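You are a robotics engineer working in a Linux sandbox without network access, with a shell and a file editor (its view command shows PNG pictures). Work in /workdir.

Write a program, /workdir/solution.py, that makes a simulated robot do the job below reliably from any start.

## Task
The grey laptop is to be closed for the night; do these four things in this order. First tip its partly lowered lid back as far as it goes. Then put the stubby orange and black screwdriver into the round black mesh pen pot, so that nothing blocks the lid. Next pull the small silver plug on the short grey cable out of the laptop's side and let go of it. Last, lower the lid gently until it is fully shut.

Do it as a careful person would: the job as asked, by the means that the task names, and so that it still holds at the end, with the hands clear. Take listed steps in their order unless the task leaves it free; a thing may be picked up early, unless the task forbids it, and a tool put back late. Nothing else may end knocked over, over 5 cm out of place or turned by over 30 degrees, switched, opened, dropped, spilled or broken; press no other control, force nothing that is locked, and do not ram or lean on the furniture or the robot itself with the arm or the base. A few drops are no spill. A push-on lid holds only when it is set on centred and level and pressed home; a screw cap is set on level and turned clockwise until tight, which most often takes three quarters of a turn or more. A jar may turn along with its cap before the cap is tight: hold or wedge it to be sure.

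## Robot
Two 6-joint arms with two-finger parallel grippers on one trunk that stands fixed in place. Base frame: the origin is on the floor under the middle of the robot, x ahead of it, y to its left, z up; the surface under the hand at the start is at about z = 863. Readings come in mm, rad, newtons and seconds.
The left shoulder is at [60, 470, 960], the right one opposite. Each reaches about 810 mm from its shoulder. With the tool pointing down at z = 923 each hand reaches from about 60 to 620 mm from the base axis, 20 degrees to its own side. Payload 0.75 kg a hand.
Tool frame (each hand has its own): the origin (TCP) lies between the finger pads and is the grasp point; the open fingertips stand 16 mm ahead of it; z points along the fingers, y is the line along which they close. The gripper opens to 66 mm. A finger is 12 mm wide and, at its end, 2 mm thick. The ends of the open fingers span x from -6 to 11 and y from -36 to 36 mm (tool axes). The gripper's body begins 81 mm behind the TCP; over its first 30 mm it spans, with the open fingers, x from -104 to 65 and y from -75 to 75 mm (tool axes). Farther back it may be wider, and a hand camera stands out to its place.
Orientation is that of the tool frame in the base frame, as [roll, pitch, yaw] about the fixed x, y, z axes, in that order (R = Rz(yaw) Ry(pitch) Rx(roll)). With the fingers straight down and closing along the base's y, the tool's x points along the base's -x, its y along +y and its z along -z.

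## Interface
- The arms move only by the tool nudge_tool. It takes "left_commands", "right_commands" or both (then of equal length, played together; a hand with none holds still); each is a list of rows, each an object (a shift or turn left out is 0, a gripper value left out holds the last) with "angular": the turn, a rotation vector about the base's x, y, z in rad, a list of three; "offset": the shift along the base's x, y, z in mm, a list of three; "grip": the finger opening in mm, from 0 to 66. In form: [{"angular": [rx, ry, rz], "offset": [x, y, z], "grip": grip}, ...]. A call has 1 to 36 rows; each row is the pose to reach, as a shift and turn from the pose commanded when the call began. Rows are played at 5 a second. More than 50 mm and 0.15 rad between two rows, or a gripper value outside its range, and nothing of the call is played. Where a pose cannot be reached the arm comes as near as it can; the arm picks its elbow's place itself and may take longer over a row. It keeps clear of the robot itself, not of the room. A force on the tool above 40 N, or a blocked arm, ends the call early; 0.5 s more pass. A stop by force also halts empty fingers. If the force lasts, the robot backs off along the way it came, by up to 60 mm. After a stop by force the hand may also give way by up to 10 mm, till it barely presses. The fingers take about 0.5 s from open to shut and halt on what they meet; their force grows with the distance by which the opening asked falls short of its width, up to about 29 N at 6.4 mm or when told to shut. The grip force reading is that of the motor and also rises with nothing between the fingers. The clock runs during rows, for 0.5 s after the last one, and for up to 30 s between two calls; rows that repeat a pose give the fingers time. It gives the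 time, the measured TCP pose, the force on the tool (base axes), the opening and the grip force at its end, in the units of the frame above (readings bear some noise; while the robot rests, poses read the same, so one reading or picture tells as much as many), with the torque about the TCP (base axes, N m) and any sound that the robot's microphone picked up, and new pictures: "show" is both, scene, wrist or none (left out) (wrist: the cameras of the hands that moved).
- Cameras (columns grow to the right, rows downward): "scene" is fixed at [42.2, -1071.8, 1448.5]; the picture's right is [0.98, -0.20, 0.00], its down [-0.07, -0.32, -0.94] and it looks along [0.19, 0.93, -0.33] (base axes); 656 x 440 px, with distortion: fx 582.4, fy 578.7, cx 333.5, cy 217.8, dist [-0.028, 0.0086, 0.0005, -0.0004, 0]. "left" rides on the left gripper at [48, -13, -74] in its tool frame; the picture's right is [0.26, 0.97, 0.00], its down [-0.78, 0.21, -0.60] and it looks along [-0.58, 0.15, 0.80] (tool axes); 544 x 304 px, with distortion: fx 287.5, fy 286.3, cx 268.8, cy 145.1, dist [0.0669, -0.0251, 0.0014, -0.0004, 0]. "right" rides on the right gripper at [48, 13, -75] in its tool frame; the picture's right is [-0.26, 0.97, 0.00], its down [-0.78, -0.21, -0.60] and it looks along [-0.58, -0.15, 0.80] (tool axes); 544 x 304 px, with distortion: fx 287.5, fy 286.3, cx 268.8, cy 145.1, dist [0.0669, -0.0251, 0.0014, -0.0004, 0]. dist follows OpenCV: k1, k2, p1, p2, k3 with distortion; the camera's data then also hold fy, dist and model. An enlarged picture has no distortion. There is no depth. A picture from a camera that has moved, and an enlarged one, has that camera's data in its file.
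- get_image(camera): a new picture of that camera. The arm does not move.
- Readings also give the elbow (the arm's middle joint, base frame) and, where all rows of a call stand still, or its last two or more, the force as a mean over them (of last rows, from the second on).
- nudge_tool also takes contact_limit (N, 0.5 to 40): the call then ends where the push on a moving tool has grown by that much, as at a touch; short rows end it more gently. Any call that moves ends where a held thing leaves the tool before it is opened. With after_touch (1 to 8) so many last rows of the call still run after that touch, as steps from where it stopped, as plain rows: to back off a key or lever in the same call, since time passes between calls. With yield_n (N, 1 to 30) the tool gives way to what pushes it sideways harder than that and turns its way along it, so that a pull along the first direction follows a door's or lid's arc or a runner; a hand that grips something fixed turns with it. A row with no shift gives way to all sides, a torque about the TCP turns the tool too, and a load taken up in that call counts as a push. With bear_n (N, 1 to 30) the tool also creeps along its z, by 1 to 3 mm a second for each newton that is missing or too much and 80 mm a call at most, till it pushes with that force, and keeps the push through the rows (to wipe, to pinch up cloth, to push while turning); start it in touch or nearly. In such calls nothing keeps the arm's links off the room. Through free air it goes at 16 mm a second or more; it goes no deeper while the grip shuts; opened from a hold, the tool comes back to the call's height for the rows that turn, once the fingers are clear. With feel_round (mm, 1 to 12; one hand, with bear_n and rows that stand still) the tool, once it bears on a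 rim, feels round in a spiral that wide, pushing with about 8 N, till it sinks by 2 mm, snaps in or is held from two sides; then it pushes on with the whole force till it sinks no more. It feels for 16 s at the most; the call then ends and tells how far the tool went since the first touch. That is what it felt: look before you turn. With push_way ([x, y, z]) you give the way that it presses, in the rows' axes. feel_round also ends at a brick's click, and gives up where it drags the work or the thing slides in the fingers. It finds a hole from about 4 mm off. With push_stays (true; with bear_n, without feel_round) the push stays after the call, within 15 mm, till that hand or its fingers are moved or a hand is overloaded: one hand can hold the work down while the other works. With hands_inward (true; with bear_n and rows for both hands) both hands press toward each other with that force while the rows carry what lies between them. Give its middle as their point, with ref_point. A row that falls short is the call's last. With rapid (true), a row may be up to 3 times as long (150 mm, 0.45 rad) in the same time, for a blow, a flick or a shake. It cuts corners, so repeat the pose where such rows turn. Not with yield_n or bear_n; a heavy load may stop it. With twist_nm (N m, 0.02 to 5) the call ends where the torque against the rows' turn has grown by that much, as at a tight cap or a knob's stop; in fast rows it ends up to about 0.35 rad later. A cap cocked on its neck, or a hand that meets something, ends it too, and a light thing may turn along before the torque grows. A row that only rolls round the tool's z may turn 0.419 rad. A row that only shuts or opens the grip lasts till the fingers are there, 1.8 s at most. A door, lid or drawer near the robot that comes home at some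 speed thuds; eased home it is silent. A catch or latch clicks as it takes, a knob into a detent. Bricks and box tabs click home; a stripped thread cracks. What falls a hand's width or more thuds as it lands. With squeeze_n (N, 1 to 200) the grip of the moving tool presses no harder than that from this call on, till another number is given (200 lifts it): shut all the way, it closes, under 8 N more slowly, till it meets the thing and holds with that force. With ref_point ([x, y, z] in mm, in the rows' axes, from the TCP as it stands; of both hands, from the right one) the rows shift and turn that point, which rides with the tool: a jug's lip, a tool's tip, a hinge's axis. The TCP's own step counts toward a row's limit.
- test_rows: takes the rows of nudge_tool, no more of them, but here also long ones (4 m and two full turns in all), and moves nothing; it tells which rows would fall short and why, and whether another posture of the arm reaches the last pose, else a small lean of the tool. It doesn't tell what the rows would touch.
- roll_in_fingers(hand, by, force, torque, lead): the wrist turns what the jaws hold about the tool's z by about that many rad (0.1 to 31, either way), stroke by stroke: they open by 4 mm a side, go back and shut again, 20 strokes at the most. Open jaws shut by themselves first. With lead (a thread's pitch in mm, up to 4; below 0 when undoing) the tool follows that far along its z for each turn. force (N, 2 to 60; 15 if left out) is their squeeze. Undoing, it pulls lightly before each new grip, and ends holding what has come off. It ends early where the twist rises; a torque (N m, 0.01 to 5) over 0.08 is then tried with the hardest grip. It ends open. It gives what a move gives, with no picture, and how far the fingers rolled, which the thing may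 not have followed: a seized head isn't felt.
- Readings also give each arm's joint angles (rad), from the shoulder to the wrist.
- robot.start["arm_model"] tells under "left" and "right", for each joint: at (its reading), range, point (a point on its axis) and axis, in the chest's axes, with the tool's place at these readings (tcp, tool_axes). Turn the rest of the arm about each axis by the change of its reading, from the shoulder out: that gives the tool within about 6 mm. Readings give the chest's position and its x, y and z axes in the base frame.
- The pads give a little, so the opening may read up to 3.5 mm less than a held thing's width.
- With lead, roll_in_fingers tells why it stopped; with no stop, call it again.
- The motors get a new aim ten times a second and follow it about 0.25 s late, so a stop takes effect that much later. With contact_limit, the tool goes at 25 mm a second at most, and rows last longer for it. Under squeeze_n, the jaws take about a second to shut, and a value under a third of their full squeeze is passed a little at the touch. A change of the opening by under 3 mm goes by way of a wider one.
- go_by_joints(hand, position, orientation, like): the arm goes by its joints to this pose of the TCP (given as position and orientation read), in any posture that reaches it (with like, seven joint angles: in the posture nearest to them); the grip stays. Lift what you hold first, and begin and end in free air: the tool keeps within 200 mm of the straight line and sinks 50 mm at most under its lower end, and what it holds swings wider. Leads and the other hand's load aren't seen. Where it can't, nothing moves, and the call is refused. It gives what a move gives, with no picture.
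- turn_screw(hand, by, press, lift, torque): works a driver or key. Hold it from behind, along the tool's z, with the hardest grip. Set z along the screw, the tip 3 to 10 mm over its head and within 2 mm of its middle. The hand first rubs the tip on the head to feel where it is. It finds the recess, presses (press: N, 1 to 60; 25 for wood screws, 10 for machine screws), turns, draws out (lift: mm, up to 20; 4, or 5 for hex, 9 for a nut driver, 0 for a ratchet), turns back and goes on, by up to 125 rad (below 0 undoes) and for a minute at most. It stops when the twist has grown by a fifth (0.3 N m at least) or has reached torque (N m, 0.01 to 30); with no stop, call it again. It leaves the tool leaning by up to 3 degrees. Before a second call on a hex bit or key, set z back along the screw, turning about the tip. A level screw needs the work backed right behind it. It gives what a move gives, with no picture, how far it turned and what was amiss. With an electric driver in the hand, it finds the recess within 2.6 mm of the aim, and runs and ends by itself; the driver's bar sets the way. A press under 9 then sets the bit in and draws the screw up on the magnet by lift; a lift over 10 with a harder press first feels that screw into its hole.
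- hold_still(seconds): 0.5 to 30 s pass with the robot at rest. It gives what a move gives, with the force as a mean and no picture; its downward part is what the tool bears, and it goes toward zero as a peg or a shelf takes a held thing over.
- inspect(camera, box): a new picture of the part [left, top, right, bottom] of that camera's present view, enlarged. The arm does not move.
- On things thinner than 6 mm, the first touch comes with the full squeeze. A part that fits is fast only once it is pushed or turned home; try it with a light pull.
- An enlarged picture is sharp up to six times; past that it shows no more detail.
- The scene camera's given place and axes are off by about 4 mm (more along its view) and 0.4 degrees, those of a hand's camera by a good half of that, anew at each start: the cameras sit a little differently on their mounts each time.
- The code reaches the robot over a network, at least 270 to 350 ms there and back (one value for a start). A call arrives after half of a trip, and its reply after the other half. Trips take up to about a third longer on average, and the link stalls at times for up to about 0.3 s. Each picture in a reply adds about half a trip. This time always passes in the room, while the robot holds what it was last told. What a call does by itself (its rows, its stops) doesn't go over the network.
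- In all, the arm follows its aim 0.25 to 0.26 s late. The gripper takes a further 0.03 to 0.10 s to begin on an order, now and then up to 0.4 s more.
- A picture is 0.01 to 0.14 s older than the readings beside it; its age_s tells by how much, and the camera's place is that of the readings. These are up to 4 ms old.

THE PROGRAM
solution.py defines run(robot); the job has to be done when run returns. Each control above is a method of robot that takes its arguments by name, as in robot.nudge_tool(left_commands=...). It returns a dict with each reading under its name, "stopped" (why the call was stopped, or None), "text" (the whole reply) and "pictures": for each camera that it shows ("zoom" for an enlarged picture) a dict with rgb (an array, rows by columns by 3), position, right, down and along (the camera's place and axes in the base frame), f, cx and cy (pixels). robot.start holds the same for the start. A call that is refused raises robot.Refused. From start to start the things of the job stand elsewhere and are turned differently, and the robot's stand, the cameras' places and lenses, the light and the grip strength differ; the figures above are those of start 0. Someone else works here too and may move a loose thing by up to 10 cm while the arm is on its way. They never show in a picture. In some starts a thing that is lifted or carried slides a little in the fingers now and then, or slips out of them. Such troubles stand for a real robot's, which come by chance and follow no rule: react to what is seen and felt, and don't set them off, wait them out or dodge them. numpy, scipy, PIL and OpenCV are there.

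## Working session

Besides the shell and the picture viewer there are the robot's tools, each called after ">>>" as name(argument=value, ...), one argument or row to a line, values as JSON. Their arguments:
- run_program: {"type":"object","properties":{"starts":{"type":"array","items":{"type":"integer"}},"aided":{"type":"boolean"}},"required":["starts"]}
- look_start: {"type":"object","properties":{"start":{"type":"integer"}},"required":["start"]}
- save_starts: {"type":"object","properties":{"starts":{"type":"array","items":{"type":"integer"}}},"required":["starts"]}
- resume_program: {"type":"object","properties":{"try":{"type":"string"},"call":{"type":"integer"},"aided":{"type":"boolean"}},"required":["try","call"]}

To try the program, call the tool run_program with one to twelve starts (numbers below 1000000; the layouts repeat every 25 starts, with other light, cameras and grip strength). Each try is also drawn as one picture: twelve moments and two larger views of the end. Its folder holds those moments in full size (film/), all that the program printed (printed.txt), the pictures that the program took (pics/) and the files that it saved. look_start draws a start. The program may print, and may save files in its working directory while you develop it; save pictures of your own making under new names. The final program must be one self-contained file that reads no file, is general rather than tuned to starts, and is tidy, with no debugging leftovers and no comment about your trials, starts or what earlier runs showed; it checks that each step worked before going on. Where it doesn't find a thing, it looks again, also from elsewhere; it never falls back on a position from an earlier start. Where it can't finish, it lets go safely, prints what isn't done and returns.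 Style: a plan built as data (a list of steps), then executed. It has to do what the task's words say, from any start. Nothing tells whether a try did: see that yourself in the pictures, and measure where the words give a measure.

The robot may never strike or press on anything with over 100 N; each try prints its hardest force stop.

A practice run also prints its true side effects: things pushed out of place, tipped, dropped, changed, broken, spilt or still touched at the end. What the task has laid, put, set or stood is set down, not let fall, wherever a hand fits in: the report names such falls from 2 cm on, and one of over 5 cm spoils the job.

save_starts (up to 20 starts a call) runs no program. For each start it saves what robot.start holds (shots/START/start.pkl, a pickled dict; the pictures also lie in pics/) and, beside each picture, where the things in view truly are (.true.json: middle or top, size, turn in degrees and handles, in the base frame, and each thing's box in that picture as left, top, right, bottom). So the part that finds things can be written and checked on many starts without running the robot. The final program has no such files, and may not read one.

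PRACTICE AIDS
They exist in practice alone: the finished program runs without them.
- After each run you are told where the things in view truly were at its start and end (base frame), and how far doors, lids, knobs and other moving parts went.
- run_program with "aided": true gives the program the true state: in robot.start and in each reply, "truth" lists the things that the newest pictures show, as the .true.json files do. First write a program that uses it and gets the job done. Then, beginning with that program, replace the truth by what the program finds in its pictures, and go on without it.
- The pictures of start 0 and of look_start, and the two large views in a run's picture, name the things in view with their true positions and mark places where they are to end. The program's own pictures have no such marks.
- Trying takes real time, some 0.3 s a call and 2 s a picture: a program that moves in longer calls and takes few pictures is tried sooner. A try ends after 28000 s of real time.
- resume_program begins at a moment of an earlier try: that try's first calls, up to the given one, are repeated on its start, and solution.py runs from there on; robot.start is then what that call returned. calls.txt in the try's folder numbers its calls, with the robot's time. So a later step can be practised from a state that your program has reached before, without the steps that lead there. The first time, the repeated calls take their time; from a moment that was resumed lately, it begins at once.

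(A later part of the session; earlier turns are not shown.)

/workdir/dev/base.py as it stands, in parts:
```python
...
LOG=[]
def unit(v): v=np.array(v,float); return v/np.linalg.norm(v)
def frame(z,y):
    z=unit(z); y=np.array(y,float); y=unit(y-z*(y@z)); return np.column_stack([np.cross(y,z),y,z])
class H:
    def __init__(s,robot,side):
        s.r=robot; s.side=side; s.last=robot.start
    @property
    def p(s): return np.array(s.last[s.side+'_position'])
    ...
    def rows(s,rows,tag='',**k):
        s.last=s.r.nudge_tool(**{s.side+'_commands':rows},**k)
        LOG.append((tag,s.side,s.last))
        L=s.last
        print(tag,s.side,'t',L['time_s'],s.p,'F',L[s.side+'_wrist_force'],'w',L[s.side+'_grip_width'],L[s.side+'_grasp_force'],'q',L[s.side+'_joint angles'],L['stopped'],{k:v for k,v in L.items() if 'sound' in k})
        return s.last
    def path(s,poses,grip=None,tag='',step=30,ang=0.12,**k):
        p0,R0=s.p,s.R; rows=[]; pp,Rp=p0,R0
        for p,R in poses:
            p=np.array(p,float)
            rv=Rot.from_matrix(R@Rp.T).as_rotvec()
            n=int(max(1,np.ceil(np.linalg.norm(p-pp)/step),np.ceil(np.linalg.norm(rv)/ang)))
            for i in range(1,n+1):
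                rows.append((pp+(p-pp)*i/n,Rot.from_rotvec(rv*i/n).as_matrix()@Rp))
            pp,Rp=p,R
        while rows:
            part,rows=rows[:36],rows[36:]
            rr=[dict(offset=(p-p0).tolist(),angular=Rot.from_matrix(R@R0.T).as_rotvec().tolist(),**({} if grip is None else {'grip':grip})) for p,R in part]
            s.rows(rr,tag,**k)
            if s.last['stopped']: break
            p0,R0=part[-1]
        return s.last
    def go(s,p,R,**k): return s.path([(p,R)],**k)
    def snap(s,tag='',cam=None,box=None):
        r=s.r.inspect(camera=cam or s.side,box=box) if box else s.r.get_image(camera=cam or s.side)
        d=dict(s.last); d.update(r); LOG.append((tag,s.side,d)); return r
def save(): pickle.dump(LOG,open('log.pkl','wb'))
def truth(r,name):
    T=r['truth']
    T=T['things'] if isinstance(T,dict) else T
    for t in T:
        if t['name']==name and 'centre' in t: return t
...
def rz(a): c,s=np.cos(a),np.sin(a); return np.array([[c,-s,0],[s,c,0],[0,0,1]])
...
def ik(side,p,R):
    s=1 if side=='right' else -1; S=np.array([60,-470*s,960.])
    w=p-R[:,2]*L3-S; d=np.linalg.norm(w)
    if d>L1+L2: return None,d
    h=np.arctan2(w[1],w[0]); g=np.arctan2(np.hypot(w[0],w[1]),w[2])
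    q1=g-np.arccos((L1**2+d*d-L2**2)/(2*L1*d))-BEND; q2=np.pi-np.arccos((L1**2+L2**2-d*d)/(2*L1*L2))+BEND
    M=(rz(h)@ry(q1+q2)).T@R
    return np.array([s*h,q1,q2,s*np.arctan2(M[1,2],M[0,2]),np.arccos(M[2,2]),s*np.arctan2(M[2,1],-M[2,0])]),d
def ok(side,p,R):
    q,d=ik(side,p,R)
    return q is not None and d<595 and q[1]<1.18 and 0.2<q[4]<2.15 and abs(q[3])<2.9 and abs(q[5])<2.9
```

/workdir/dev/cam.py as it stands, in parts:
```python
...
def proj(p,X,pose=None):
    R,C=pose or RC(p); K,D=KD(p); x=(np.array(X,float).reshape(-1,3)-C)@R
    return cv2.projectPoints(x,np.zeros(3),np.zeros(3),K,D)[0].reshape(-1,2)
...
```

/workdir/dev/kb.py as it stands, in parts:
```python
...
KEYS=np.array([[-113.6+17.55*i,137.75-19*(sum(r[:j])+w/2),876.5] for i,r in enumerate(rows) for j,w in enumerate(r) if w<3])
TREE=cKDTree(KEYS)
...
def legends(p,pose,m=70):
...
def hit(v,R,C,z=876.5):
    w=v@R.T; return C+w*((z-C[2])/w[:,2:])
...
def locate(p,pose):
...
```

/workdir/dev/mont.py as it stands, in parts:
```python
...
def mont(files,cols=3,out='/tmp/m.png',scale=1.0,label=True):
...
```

```bash
cd /workdir; python3 - <<'E'
s=open('dev/base.py').read()
s=s.replace("def unit(v)","""import builtins
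def print(*a,**k):
    if os.path.exists('.link'):
        with open('dbg.txt','a') as f: builtins.print(*a,file=f)
    else: builtins.print(*a,**k)
def unit(v)""",1)
s=s.replace("s.last=robot.start\n","s.last=robot.start; s.cp=s.p; s.cR=s.R\n")
s=s.replace("p0,R0=s.p,s.R; rows","p0,R0=s.cp,s.cR; rows")
s=s.replace("""            s.rows(rr,tag,**k)
""","""            s.rows(rr,tag,**k); s.cp,s.cR=part[-1]; s.last['cmd']=part[-1]
""")
open('dev/base.py','w').write(s)
E
cat > dev/e3.py <<'E'
def run(robot):
    L=truth(robot.start,'laptop lid'); piv=np.array(L['pivot']); a=unit(L['axis']); u=np.array([a[1],-a[0],0])
    W=lambda x,y,z: piv*[1,1,0]+u*x+a*y+Z*z
    r=H(robot,'right'); l=H(robot,'left')
    LOG.append(('start','right',robot.start))
    rng=np.random.default_rng(int(r.p[0]*10))
    r.go([250,-380,1150],frame(-Z,[0,1,0]),tag='park')
    t=np.radians(35); Rl=frame(-Z*np.cos(t)-a*np.sin(t),u)
    def arc(th,rad=190,off=0):
        th=np.radians(th); return W(-rad*np.cos(th)+off*np.sin(th),70,877+rad*np.sin(th)+off*np.cos(th))
    l.go(W(-120,70,1150),Rl,tag='pre')
    l.go(arc(55,200),Rl,grip=0,tag='pre')
    l.path([(arc(th),Rl) for th in range(60,128,3)],tag='open',show='scene')
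    l.path([(arc(110),Rl),(W(-80,90,1100),Rl)],grip=66)
    def views(h,N):
        n=0; sg=1 if h.side=='right' else -1
        while n<N:
            p=W(rng.uniform(-200,-60),sg*rng.uniform(-170,50),rng.uniform(1000,1080))
            hd=np.arctan2(p[1]+470*sg,p[0]-60); ya=hd+rng.uniform(-1.3,1.3)
            R=frame(-Z+rz(hd)@[rng.uniform(-.2,.7),rng.uniform(-.5,.5),0],rz(ya)@[0,1,0])
            if not ok(h.side,p,R): continue
            c=p+R@[48,13*sg,-75]; v=R@[-0.4,-0.12*sg,0.9]; g=c+v*(875-c[2])/v[2]-piv
            if not(-110<g@u<-20 and -90<g@a<90): continue
            n+=1
            h.go(p,R,tag='c',step=40,ang=.14); h.snap('cs')
    views(l,8)
    l.go([250,400,1150],frame(-Z,[0,1,0]),tag='park')
    l.go([330,470,1000],frame(-Z,[0,1,0]),tag='park')
    for g in (66,40,14): l.go(l.cp,l.cR,grip=g); l.snap('f')
    l.go([250,400,1150],frame(-Z,[0,1,0]),tag='park',grip=66)
    r.go(W(-150,-120,1100),frame(-Z+0.2*u,a))
    views(r,10)
    r.go(W(-30,-40,1000),frame(-Z+0.6*u,a))
    for g in (66,40,14): r.go(r.cp,r.cR,grip=g); r.snap('f')
    R=frame(-Z+.2*u+.4*a,-u); p=W(-43,-175,930)
    r.go(p+Z*80,R,grip=66); r.snap('cs')
    r.go(p,R,tag='s'); r.snap('cs')
    o=robot.hold_still(seconds=3); o['cmd']=(r.cp,r.cR); LOG.append(('s','right',o))
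    for d in [-Z*3]*4+[Z*3]*8+[-Z*3]*6+[u*3]*4+[-u*3]*6+[a*3]*4+[-a*3]*6:
        r.go(r.cp+d,R,tag='s')
    r.snap('cs'); r.go(r.cp,R,grip=30); r.snap('cs')
    save()
E
cat dev/base.py dev/e3.py > solution.py
```

```text
(no output)
```

>>> run_program(
  starts=[3,12],
  aided=true,
)

```text
start 3: the program ran to its end; ended at 141 s after 104 calls; force stops 0; side effects: none; picture: runs/006_start3/film.png
truly, at the start (base frame, mm): laptop lid middle [425.0, 103.0, 975.0], turned to 70.0 degrees (shut 0.0, open 130.0); stubby screwdriver middle [292.0, 125.0, 892.0], turned 111.0 degrees; pen pot top [275.0, -123.0, 867.0], turned -90.0 degrees; silver adapter plug middle [480.0, -53.0, 870.0], turned 23.0 degrees; ring mint middle [443.0, -404.0, 990.0], turned -90.0 degrees; cardboard shuttle plate middle [465.0, -435.0, 990.0], turned to -0.0 degrees (shut -60.0, open 110.0); cardboard mint feeder middle [478.0, -456.0, 985.0], turned -90.0 degrees; yellow sensor jumper wire middle [383.0, -320.0, 954.0]; orange sensor jumper wire middle [392.0, -323.0, 947.0]; brown servo wire middle [369.0, -506.0, 896.0]; red servo wire middle [369.0, -509.0, 896.0]; yellow servo wire middle [370.0, -512.0, 895.0]; violet sensor jumper wire middle [401.0, -315.0, 944.0]; grey sensor jumper wire middle [409.0, -318.0, 943.0]; teal link wire middle [341.0, -331.0, 909.0]; teal servo jumper wire middle [337.0, -401.0, 882.0]
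truly, at the end (base frame, mm): laptop lid middle [519.0, 143.0, 955.0], turned to 130.0 degrees (shut 0.0, open 130.0); pen pot top [275.0, -123.0, 867.0], turned -90.0 degrees; silver adapter plug middle [480.0, -53.0, 870.0], turned 23.0 degrees; laptop usb socket middle [475.0, -39.0, 870.0], slid to 0.0 (shut 0.0, open 0.0); adapter cable middle [494.0, -107.0, 867.0]; backslash key middle [449.0, -26.0, 876.0], slid to -0.0 (shut 0.0, open 1.0); back key middle [463.0, -15.0, 876.0], slid to -0.0 (shut 0.0, open 1.0); power key middle [481.0, -12.0, 876.0], slid to -0.0 (shut 0.0, open 1.0); enter key middle [430.0, -26.0, 876.0], slid to -0.0 (shut 0.0, open 1.0); right bracket key middle [442.0, -9.0, 876.0], slid to -0.0 (shut 0.0, open 1.0); right shift key middle [412.0, -29.0, 876.0], slid to -0.0 (shut 0.0, open 1.0); right arrow key middle [401.0, -47.0, 876.0], slid to -0.0 (shut 0.0, open 1.0); f12 key middle [474.0, 5.0, 876.0], slid to -0.0 (shut 0.0, open 1.0); usb adapter middle [454.0, -149.0, 868.0], turned 14.0 degrees; equals key middle [454.0, 7.0, 876.0], slid to -0.0 (shut 0.0, open 1.0); apostrophe key middle [420.0, -2.0, 876.0], slid to -0.0 (shut 0.0, open 1.0)
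truly, parts that move: laptop lid turns from 0 (shut) to 130 (open) degrees: 70 at the start, 70 to 130 on the way, 130 at the end; cardboard shuttle plate turns from -60 (shut) to 110 (open) degrees: -0 at the start, -0 to -0 on the way, -0 at the end; menu key slides from 0 (shut) to 1 (open) mm: -0 at the start, -0 to -0 on the way, -0 at the end; x key slides from 0 (shut) to 1 (open) mm: -0 at the start, -0 to -0 on the way, -0 at the end; left alt key slides from 0 (shut) to 1 (open) mm: -0 at the start, -0 to -0 on the way, -0 at the end; z key slides from 0 (shut) to 1 (open) mm: -0 at the start, -0 to -0 on the way, -0 at the end; c key slides from 0 (shut) to 1 (open) mm: -0 at the start, -0 to -0 on the way, -0 at the end; left ctrl key slides from 0 (shut) to 1 (open) mm: -0 at the start, -0 to -0 on the way, -0 at the end

start 12: the program ran to its end; ended at 135 s after 104 calls; force stops 0; side effects: none; picture: runs/006_start12/film.png
truly, at the start (base frame, mm): laptop lid middle [475.0, 3.0, 975.0], turned to 70.0 degrees (shut 0.0, open 130.0); stubby screwdriver middle [445.0, -24.0, 893.0], turned -164.0 degrees; pen pot top [325.0, -223.0, 867.0], turned -90.0 degrees; silver adapter plug middle [530.0, -153.0, 870.0], turned 23.0 degrees; pen pot middle [325.0, -223.0, 912.0], turned -90.0 degrees; brown header bridge wire middle [320.0, -287.0, 899.0]; right alt key middle [420.0, -75.0, 876.0], slid to -0.0 (shut 0.0, open 1.0); space key middle [397.0, -20.0, 876.0], slid to -0.0 (shut 0.0, open 1.0); right ctrl key middle [429.0, -94.0, 876.0], slid to -0.0 (shut 0.0, open 1.0); orange hook clip jumper wire middle [322.0, -316.0, 899.0]; rear white controller jumper wire middle [372.0, -342.0, 933.0]; left arrow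 key middle [436.0, -112.0, 876.0], slid to -0.0 (shut 0.0, open 1.0); grey ground jumper wire middle [387.0, -336.0, 931.0]; red hook clip middle [301.0, -281.0, 874.0], turned -97.0 degrees; m key middle [428.0, -48.0, 876.0], slid to -0.0 (shut 0.0, open 1.0); n key middle [420.0, -31.0, 876.0], slid to -0.0 (shut 0.0, open 1.0)
truly, at the end (base frame, mm): laptop lid middle [569.0, 43.0, 955.0], turned to 130.0 degrees (shut 0.0, open 130.0); stubby screwdriver middle [445.0, -24.0, 893.0], turned -164.0 degrees; pen pot top [325.0, -223.0, 867.0], turned -90.0 degrees; silver adapter plug middle [530.0, -153.0, 870.0], turned 23.0 degrees; laptop usb socket middle [524.0, -139.0, 870.0], slid to 0.0 (shut 0.0, open 0.0); adapter cable middle [544.0, -207.0, 867.0]; backslash key middle [499.0, -126.0, 876.0], slid to -0.0 (shut 0.0, open 1.0); back key middle [513.0, -115.0, 876.0], slid to -0.0 (shut 0.0, open 1.0); power key middle [531.0, -113.0, 876.0], slid to -0.0 (shut 0.0, open 1.0); enter key middle [480.0, -126.0, 876.0], slid to -0.0 (shut 0.0, open 1.0); right bracket key middle [491.0, -109.0, 876.0], slid to -0.0 (shut 0.0, open 1.0); right shift key middle [462.0, -129.0, 876.0], slid to -0.0 (shut 0.0, open 1.0); f12 key middle [523.0, -95.0, 876.0], slid to -0.0 (shut 0.0, open 1.0); right arrow key middle [451.0, -147.0, 876.0], slid to -0.0 (shut 0.0, open 1.0); equals key middle [504.0, -93.0, 876.0], slid to -0.0 (shut 0.0, open 1.0); usb adapter middle [504.0, -249.0, 868.0], turned 14.0 degrees
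truly, parts that move: laptop lid turns from 0 (shut) to 130 (open) degrees: 70 at the start, 70 to 130 on the way, 130 at the end; right alt key slides from 0 (shut) to 1 (open) mm: -0 at the start, -0 to -0 on the way, -0 at the end; space key slides from 0 (shut) to 1 (open) mm: -0 at the start, -0 to -0 on the way, -0 at the end; right ctrl key slides from 0 (shut) to 1 (open) mm: -0 at the start, -0 to -0 on the way, -0 at the end; left arrow key slides from 0 (shut) to 1 (open) mm: -0 at the start, -0 to -0 on the way, -0 at the end; m key slides from 0 (shut) to 1 (open) mm: -0 at the start, -0 to -0 on the way, -0 at the end; n key slides from 0 (shut) to 1 (open) mm: -0 at the start, -0 to -0 on the way, -0 at the end; menu key slides from 0 (shut) to 1 (open) mm: -0 at the start, -0 to -0 on the way, -0 at the end
```

```bash
cd /workdir; cat > /tmp/t.py <<'E'
import sys; sys.path.insert(0,'/workdir/dev')
from kb import *; from mont import mont
LOG=pickle.load(open('runs/006_start12/log.pkl','rb'))
prev=None
for tag,side,d in LOG:
    if side=='right' and tag in('c','s') :
        p=np.array(d['right_position']);R=Rot.from_euler('xyz',d['right_orientation']).as_matrix()
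        q=ik(side,p,R)[0];qc=ik(side,*d['cmd'])[0]
        if prev is not None: print(tag,'dcmd',((qc-prev)*1000).round().astype(int),'err',((q-qc)*1000).round().astype(int),p-d['cmd'][0])
        prev=qc
ims=[]
for r in ['006_start3','006_start12']:
    LOG=pickle.load(open(f'runs/{r}/log.pkl','rb'))
    ims+=[d['pictures'][side]['rgb'] for tag,side,d in LOG if tag=='f'][:6 if r[-1]=='3' else 0]+[d['pictures'][side]['rgb'] for tag,side,d in LOG if tag=='cs'][-3:]
mont(ims,3)
E
python3 /tmp/t.py
```

```text
c dcmd [-203 -179  499  208 -407 -998] err [-8 21 -1 12 20 -3] [-0.9 -1.6 -8.9]
c dcmd [-168  464 -800 -106  630 -283] err [-7 -2 10 15 15  6] [-3.4 -2.6 -0.6]
c dcmd [  53 -546  731   10 -461 -185] err [-15  30 -17  12  37 -12] [ 2.  -2.5 -7.7]
c dcmd [  206   562 -1018  -227   758   329] err [-12  -5  12  22   8  -4] [-1.  -3.7  0.1]
c dcmd [ 383 -320  822 -611 -887   53] err [-14  28 -14  48  28 -42] [ -0.5  -2.2 -14. ]
c dcmd [ -32  390 -728   90  746 -261] err [-5 -7 12 21  9 -8] [-3.2 -2.7 -0.7]
c dcmd [-432 -152   82  510    0  265] err [-5 37 -9  9 17 -5] [  1.8   0.2 -15.4]
c dcmd [ 211 -162  307 -392 -262   47] err [-13  31 -12  30  22 -21] [  0.5  -0.4 -13. ]
c dcmd [ 247  111  -59 -181  -95   72] err [-13 -11  12  34  19 -25] [-2.5 -6.9 -1.4]
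s dcmd [ -663   171    49   756  -182 -1158] err [ -5   3 -23   1  54   4] [-3.8 -3.4  4.3]
s dcmd [0 0 0 0 0 0] err [ -7   5 -17   4  47   0] [-3.6 -3.8  1.5]
s dcmd [ 0  2  6  1 -8 -3] err [ -7   4 -20   3  48   2] [-3.1 -3.5  3.1]
s dcmd [ 0  2  6  1 -8 -3] err [ -6   4 -20   3  49   1] [-3.3 -3.5  3.4]
s dcmd [ 0  2  6  1 -8 -3] err [ -7   3 -19   3  49   0] [-3.3 -3.6  3.3]
s dcmd [ 0  3  6  1 -8 -3] err [ -6   4 -22   3  51   2] [-3.1 -3.3  3.8]
s dcmd [ 0 -3 -6 -1  8  3] err [ -7   6 -14   4  41  -3] [-3.1 -3.6  0.2]
s dcmd [ 0 -2 -6 -1  8  3] err [-7 10 -9  5 41 -6] [-4.3 -4.  -3.2]
s dcmd [ 0 -2 -6 -1  8  3] err [-7 13 -9  8 42 -6] [-4.6 -4.  -4.8]
s dcmd [ 0 -2 -6 -1  8  3] err [ -7  14 -10   8  42  -5] [-4.4 -3.7 -5.1]
s dcmd [ 0 -2 -6 -1  8  3] err [ -7  17 -12   8  43  -6] [-4.2 -3.8 -6. ]
s dcmd [ 0 -2 -6 -1  8  3] err [-7 18 -9  7 40 -4] [-4.4 -4.1 -7.7]
s dcmd [ 0 -2 -7 -1  8  3] err [ -7  20 -11   7  41  -6] [-4.1 -3.9 -8.3]
s dcmd [ 0 -2 -7 -1  8  3] err [ -7  24 -14   7  43  -4] [-4.  -3.8 -9.5]
s dcmd [ 0  2  7  1 -8 -3] err [ -8  21 -22   6  52   0] [-3.6 -4.  -5.6]
s dcmd [ 0  2  7  1 -8 -3] err [ -8  18 -25   6  50   2] [-2.7 -3.4 -3. ]
s dcmd [ 0  2  6  1 -8 -3] err [ -7  15 -21   4  48   3] [-2.9 -3.7 -2.3]
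s dcmd [ 0  2  6  1 -8 -3] err [ -7  14 -21   2  49   1] [-3.1 -4.  -2.1]
s dcmd [ 0  2  6  1 -8 -3] err [ -7  13 -27   1  53   3] [-2.3 -4.   0.2]
s dcmd [ 0  2  6  1 -8 -3] err [ -7  10 -22   3  50   0] [-2.9 -3.8  0.7]
s dcmd [  0  12 -21  -1   9   4] err [-8  3 -4  5 40 -5] [-4.7 -4.9 -1.1]
s dcmd [  0  12 -22  -1   9   4] err [ -7   7 -10   5  42  -5] [-4.2 -4.  -1.5]
s dcmd [  0  12 -22  -1   9   4] err [ -7   9 -14   7  43  -3] [-3.8 -3.6 -1.3]
s dcmd [  0  13 -23  -1   9   4] err [ -7   8 -10   7  40  -4] [-4.2 -3.7 -2. ]
s dcmd [  0 -13  23   1  -9  -4] err [ -7  21 -26   5  51   0] [-3.1 -3.3 -4.4]
s dcmd [  0 -12  22   1  -9  -4] err [ -8  33 -20   5  48   0] [ -3.8  -4.2 -12.6]
s dcmd [  0 -12  22   1  -9  -4] err [ -8  46 -24   3  50   0] [ -3.9  -4.8 -18.9]
s dcmd [  0 -12  21   1  -9  -4] err [ -9  48 -25   3  51   0] [ -3.7  -4.9 -19.6]
s dcmd [  0 -12  21   1  -8  -3] err [ -8  46 -25   3  52   1] [ -3.9  -4.7 -18.8]
s dcmd [  0 -12  20   1  -8  -3] err [ -9  47 -24   3  52   0] [ -3.7  -5.  -19.1]
s dcmd [ 6  1 -1 -1 -2  6] err [-12  45 -20   4  48  -7] [ -3.   -6.4 -19. ]
s dcmd [ 6  1 -1 -1 -2  6] err [-11  43 -18   5  47  -7] [ -3.5  -6.  -19. ]
s dcmd [ 6  1 -1 -1 -2  6] err [-11  41 -15   7  47  -6] [ -4.1  -5.9 -18.5]
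s dcmd [ 6  1 -1 -1 -2  6] err [-11  40 -14   8  49  -5] [ -4.8  -6.  -18.1]
s dcmd [-6 -1  1  1  2 -6] err [ -6  41 -17   7  45   0] [ -5.   -3.4 -18. ]
s dcmd [-6 -1  1  1  2 -6] err [ -5  40 -16   4  42   1] [ -4.3  -3.4 -17.7]
s dcmd [-6 -1  1  1  2 -6] err [ -5  41 -16   4  41  -1] [ -4.5  -3.3 -18.2]
s dcmd [-6 -1  1  1  2 -6] err [ -6  42 -17   3  41   1] [ -4.1  -3.5 -18.2]
s dcmd [-6 -1  1  1  2 -6] err [ -5  41 -17   3  39   1] [ -3.7  -3.3 -17.8]
s dcmd [-6  0  1  1  2 -6] err [ -6  41 -17   3  39   1] [ -3.5  -3.5 -17.6]
```

View /tmp/m.png

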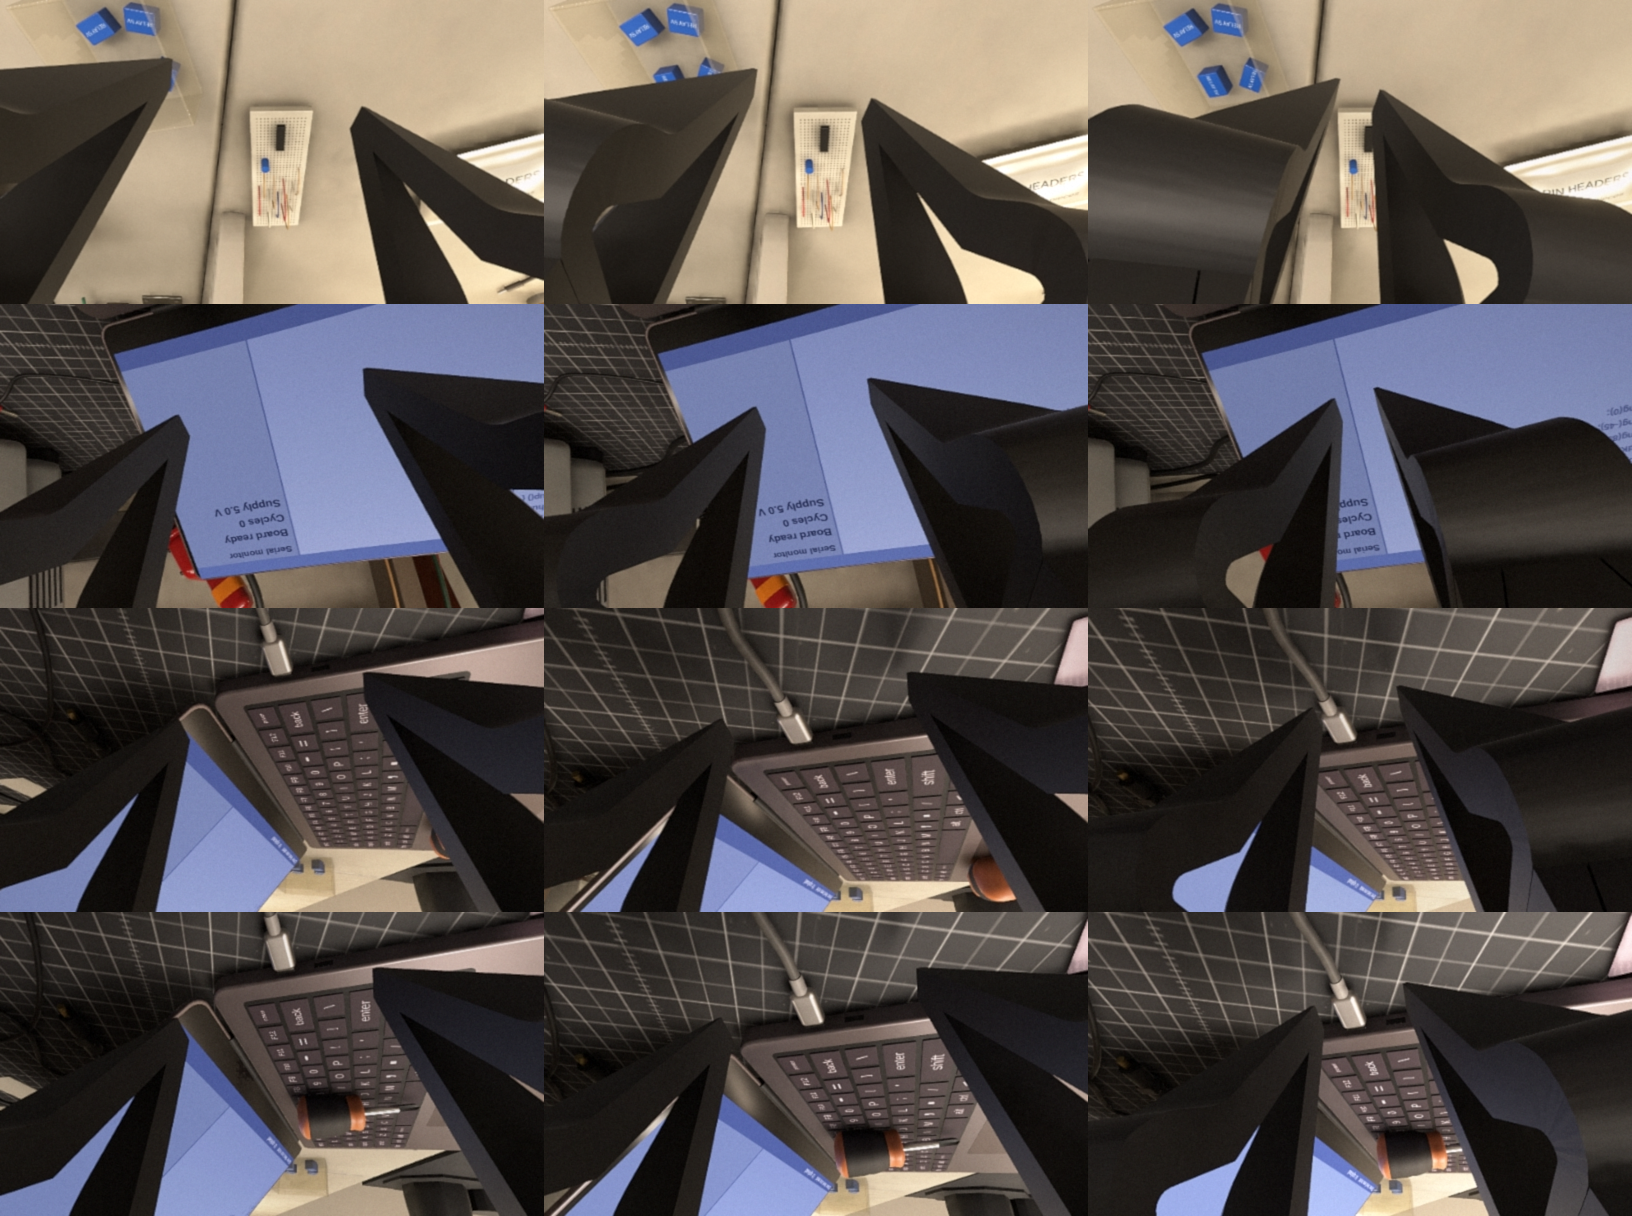

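```bash
cd /workdir; cat > /tmp/t.py <<'E'
import sys; sys.path.insert(0,'/workdir/dev')
from kb import *; from mont import mont
from scipy.optimize import minimize
np.set_printoptions(precision=2)
def hull(g,s,w,z0=-8):
    x1,x0,k1,k0,t,kt=g;L=16-z0
    return np.array([[x,s*(w/2+y),z] for z,xs,ys in[(16,(x1,x0),(0,t)),(z0,(x1+k1*L,x0-k0*L),(0,t+kt*L))] for x in xs for y in ys])
D=[]
for r in ['006_start3','006_start12']:
    LOG=pickle.load(open(f'runs/{r}/log.pkl','rb'))
    for tag,side,d in LOG:
        if tag!='f': continue
        p=d['pictures'][side];R,C=RC(p);Rt=Rot.from_euler('xyz',d[side+'_orientation']).as_matrix()
        g=p['rgb'].max(2).astype(np.float32);m=cv2.resize(g,None,fx=4,fy=4,interpolation=cv2.INTER_LINEAR)<100
        sd=(ndi.distance_transform_edt(~m)-ndi.distance_transform_edt(m))/4
        D.append((p,Rt.T@R,Rt.T@(C-d[side+'_position']),d[side+'_grip_width'],sd))
def outline(g,t,d):
    p,R,C,w,sd=d;o=[]
    for s in(1,-1):
        P=proj(p,hull(g,s,w),(R,C+t));i=cv2.convexHull(P.astype(np.float32),returnPoints=False).ravel()
        i=list(i)
        while not(i[0]>=4 and i[1]<4): i=i[1:]+i[:1]
        n=[k for k in range(1,len(i)) if i[k]>=4][0];Q=P[i[:n+1]];L=np.r_[0,np.cumsum(np.linalg.norm(np.diff(Q,axis=0),axis=1))];u=np.linspace(0,L[-1],40)
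        o.append(np.c_[np.interp(u,L,Q[:,0]),np.interp(u,L,Q[:,1])])
    return np.vstack(o)
def res(x):
    return np.r_[np.concatenate([ndi.map_coordinates(d[4],(outline(x[:6],x[6+3*(i//3):9+3*(i//3)],d).T[::-1]+.5)*4-.5,order=1) for i,d in enumerate(D)]),x[6:]*.3]
o=least_squares(res,np.r_[8,-4,.3,.3,2,.3,np.zeros(12)],loss='soft_l1',diff_step=None,x_scale=[1,1,.05,.05,1,.05]+[1]*12)
print(o.x[:6],o.x[6:].reshape(-1,3),np.median(abs(o.fun)));print([d[3] for d in D],[d[2] for d in D[::3]])
ims=[]
for i,d in enumerate(D[:6]):
    im=cv2.resize(d[0]['rgb'],None,fx=2,fy=2)
    for q in outline(o.x[:6],o.x[6+3*(i//3):9+3*(i//3)],d): cv2.circle(im,tuple((q*2+1).astype(int)),1,(255,0,0),-1)
    ims.append(im[80:380,260:820])
# legends, screen
res=[[] for k in KEYS];scr=[]
for r,piv in [('005_start1',(455.3,65.8)),('006_start3',(455.3,115.8)),('006_start12',(505.3,15.8))]:
    LOG=pickle.load(open(f'runs/{r}/log.pkl','rb'));piv=np.r_[piv,0];A=rz(np.radians(23))
    for tag,side,d in LOG:
        if tag in('c','cs') and d['pictures']:
            p=d['pictures'][side];R,C=RC(p);pose,s,rms=locate(p,(A.T@R,A.T@(C-piv)))
            d['loc']=(pose,s)
            if s>40:
                P=hit(legends(p,pose,10),*pose);dd,i=TREE.query(P)
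                for k in np.nonzero(dd<3.5)[0]: res[i[k]].append(P[k]-KEYS[i[k]])
    pickle.dump([(side,d) for tag,side,d in LOG if 'loc' in d],open(f'/tmp/{r}.pkl','wb'))
M=np.array([np.median(r,0)[:2] if r else [0,0] for r in res]);print(M.T.round(1).tolist());print(np.mean([np.std(r,0) for r in res if len(r)>5],0))
mont(ims,3)
E
python3 /tmp/t.py
```

```text
[ 7.1  -2.28  0.24  0.12  1.62  0.34] [[-0.05  1.38 -0.89]
 [ 2.69  0.17 -1.57]
 [-0.65 -1.22 -2.8 ]
 [-1.55 -2.28  2.65]] 0.5455236725251607
[66.0, 40.0, 13.9, 66.0, 40.0, 13.9, 65.7, 39.8, 13.7, 66.1, 40.0, 14.0] [array([ 47.47, -12.89, -74.26]), array([ 47.03,  12.07, -75.37]), array([ 47.82, -12.51, -73.98]), array([ 47.61,  12.41, -75.47])]
[[0.0, -0.0, -0.2, 0.3, -0.3, -0.2, 0.4, 1.4, 0.4, -0.0, 0.0, 0.1, 0.1, 0.2, 0.0, -0.0, -0.1, 0.5, -0.0, 0.0, -0.3, 0.6, -0.2, 0.0, 0.0, 0.6, -0.1, -0.0, -0.5, -0.2, -1.1, -1.3, 1.9, -0.4, -0.5, 0.3, -0.0, -0.1, 0.3, 1.1, 0.5, -0.5, -0.1, -0.1, 0.5, -0.2, -0.1, -0.2, 2.3, -0.6, -0.1, -0.0, -0.4, -0.1, -0.2, 0.8, -0.2, 0.0, -0.1, 1.9, 0.8, -0.9, -0.2, -0.0, 0.0, 0.0, -0.1, 0.0, -0.1, 0.4, -0.0, 0.0, -0.3, -0.3, -0.3, 0.1], [0.2, -0.2, -0.2, -0.7, 0.7, -0.3, -0.1, 0.1, 0.1, -0.8, 0.2, 0.0, 0.4, 0.0, 0.1, -0.0, -0.1, -0.2, -0.1, -0.1, -0.8, -0.4, 0.1, -0.0, 0.1, 0.6, 0.0, -0.0, -0.5, 0.4, 0.7, -0.0, 0.0, -0.3, -0.1, -0.0, 0.1, 0.6, 0.2, 0.1, 0.0, 0.1, 0.0, -0.1, 0.3, 0.0, -0.2, -0.1, 0.2, 0.1, -0.0, -0.2, -0.2, 0.0, 0.1, -0.4, 0.0, -0.1, -0.0, -0.0, -0.1, 0.2, 0.4, 0.5, 0.1, -0.2, 0.1, -0.1, -0.1, 0.4, -0.3, -0.4, -0.3, -0.0, -0.3, 0.3]]
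[0.23 0.3  0.  ]
```

View /tmp/m.png

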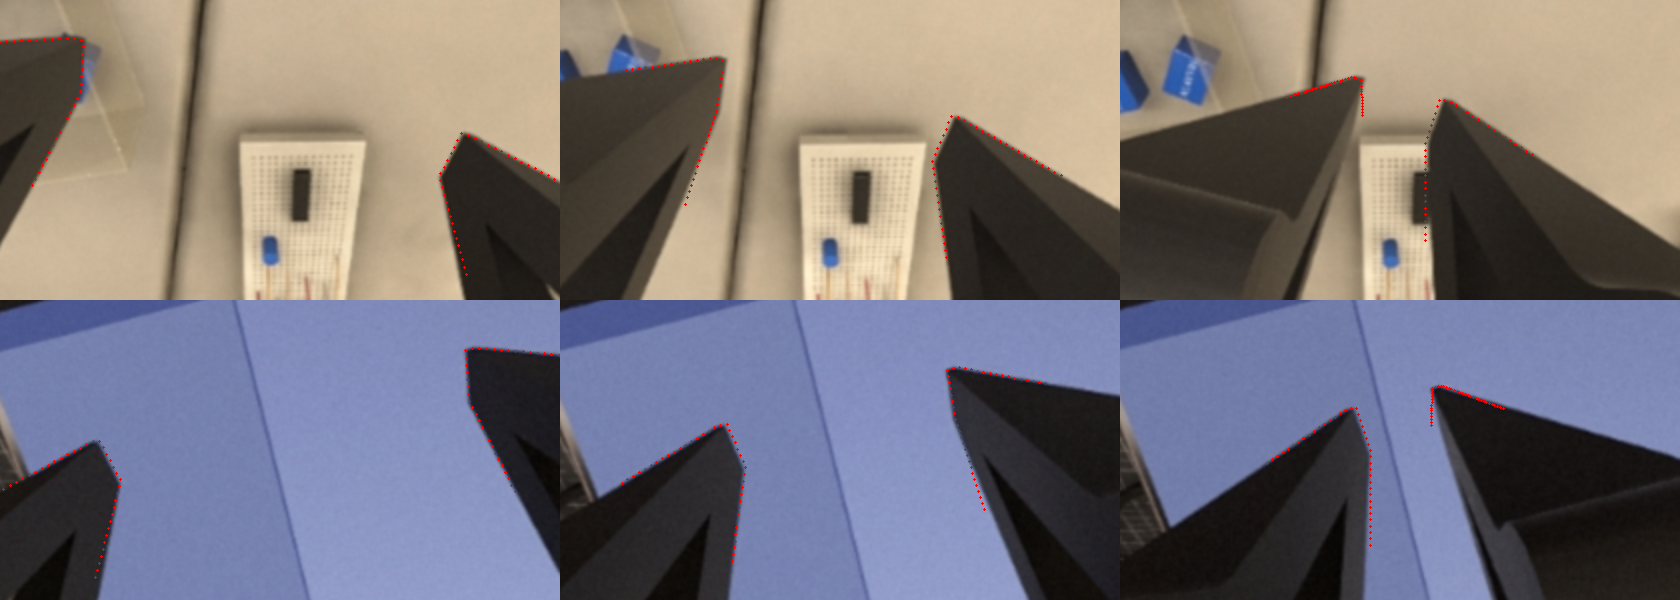

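```bash
cd /workdir; cat > /tmp/t.py <<'E'
import sys; sys.path.insert(0,'/workdir/dev')
from kb import *; from mont import mont
np.set_printoptions(precision=2)
def chain(g,s,w,L=28):
    x1,x0,k1,k0,t,kt,y0,ky=g
    return np.array([[x1+k1*L,y0+t+kt*L,16-L],[x1,y0+t,16],[x1,y0,16],[x0,y0,16],[x0-k0*L,y0+ky*L,16-L]])*[1,s,1]+[0,s*w/2,0]
D=[]
for r in ['006_start3','006_start12']:
    LOG=pickle.load(open(f'runs/{r}/log.pkl','rb'))
    for tag,side,d in LOG:
        if tag!='f': continue
        p=d['pictures'][side];R,C=RC(p);Rt=Rot.from_euler('xyz',d[side+'_orientation']).as_matrix()
        g=p['rgb'].max(2).astype(np.float32);m=cv2.resize(g,None,fx=4,fy=4,interpolation=cv2.INTER_LINEAR)<110
        sd=(ndi.distance_transform_edt(~m)-ndi.distance_transform_edt(m))/4
        D.append((p,Rt.T@R,Rt.T@(C-d[side+'_position']),d[side+'_grip_width'],sd))
def outline(g,t,d):
    p,R,C,w,sd=d;o=[]
    for s in(1,-1):
        P=chain(g,s,w)
        for k,n in enumerate([14,1,8,14]):
            if w<20 and s*C[1]>0 and k>1: continue
            o.append(proj(p,np.linspace(P[k],P[k+1],n+2)[1:-1],(R,C+t)))
    return np.vstack(o)
def res(x):
    return np.r_[np.concatenate([ndi.map_coordinates(d[4],(outline(x[:8],x[8+3*(i//3):11+3*(i//3)],d).T[::-1]+.5)*4-.5,order=1) for i,d in enumerate(D)]),x[8:]*.1,(x[2]-x[3])*3]
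o=least_squares(res,np.r_[8,-4,.3,.3,2,.3,0,0,np.zeros(12)],loss='soft_l1',f_scale=.3,x_scale=[1,1,.05,.05,1,.05,1,.05]+[1]*12)
print(o.x[:8],o.x[8:].reshape(-1,3),np.median(abs(o.fun)))
ims=[]
def lidortho(p,pose,th,off,k=1.6):
    aa,rr=np.meshgrid(np.arange(170,-170,-1/k),np.arange(230,-10,-1/k));th=np.radians(th)
    X=np.c_[-rr.ravel()*np.cos(th)+off*np.sin(th),aa.ravel(),877+rr.ravel()*np.sin(th)+off*np.cos(th)]
    x=(X-pose[1])@pose[0]; bad=np.hypot(x[:,0],x[:,1])>1.3*x[:,2]
    m=proj(p,X,pose);m[bad]=-9;im=cv2.remap(p['rgb'],m.reshape(*aa.shape,2).astype(np.float32),None,cv2.INTER_LINEAR)
    cv2.rectangle(im,(int(k*(170-146)),int(k*(230-208))),(int(k*(170+146)),int(k*(230-22))),(255,255,0),1)
    return im
L=[]
for r in ['005_start1','006_start3','006_start12']:
    for side,d in pickle.load(open(f'/tmp/{r}.pkl','rb')):
        if d['loc'][1]>50:
            im=lidortho(d['pictures'][side],d['loc'][0],130,0);L.append(((im[...,2].astype(int)-im[...,0]>30).sum(),im))
L.sort(key=lambda t:-t[0]);mont([l[1] for l in L[:6]],3)
E
python3 /tmp/t.py
```

```text
[ 6.87 -2.97  0.23  0.34  1.5   0.36  0.3   0.09] [[-0.05  1.   -1.58]
 [ 2.74  0.47 -2.24]
 [-0.63 -1.6  -3.46]
 [-1.53 -2.11  1.97]] 0.35698921350272883
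```

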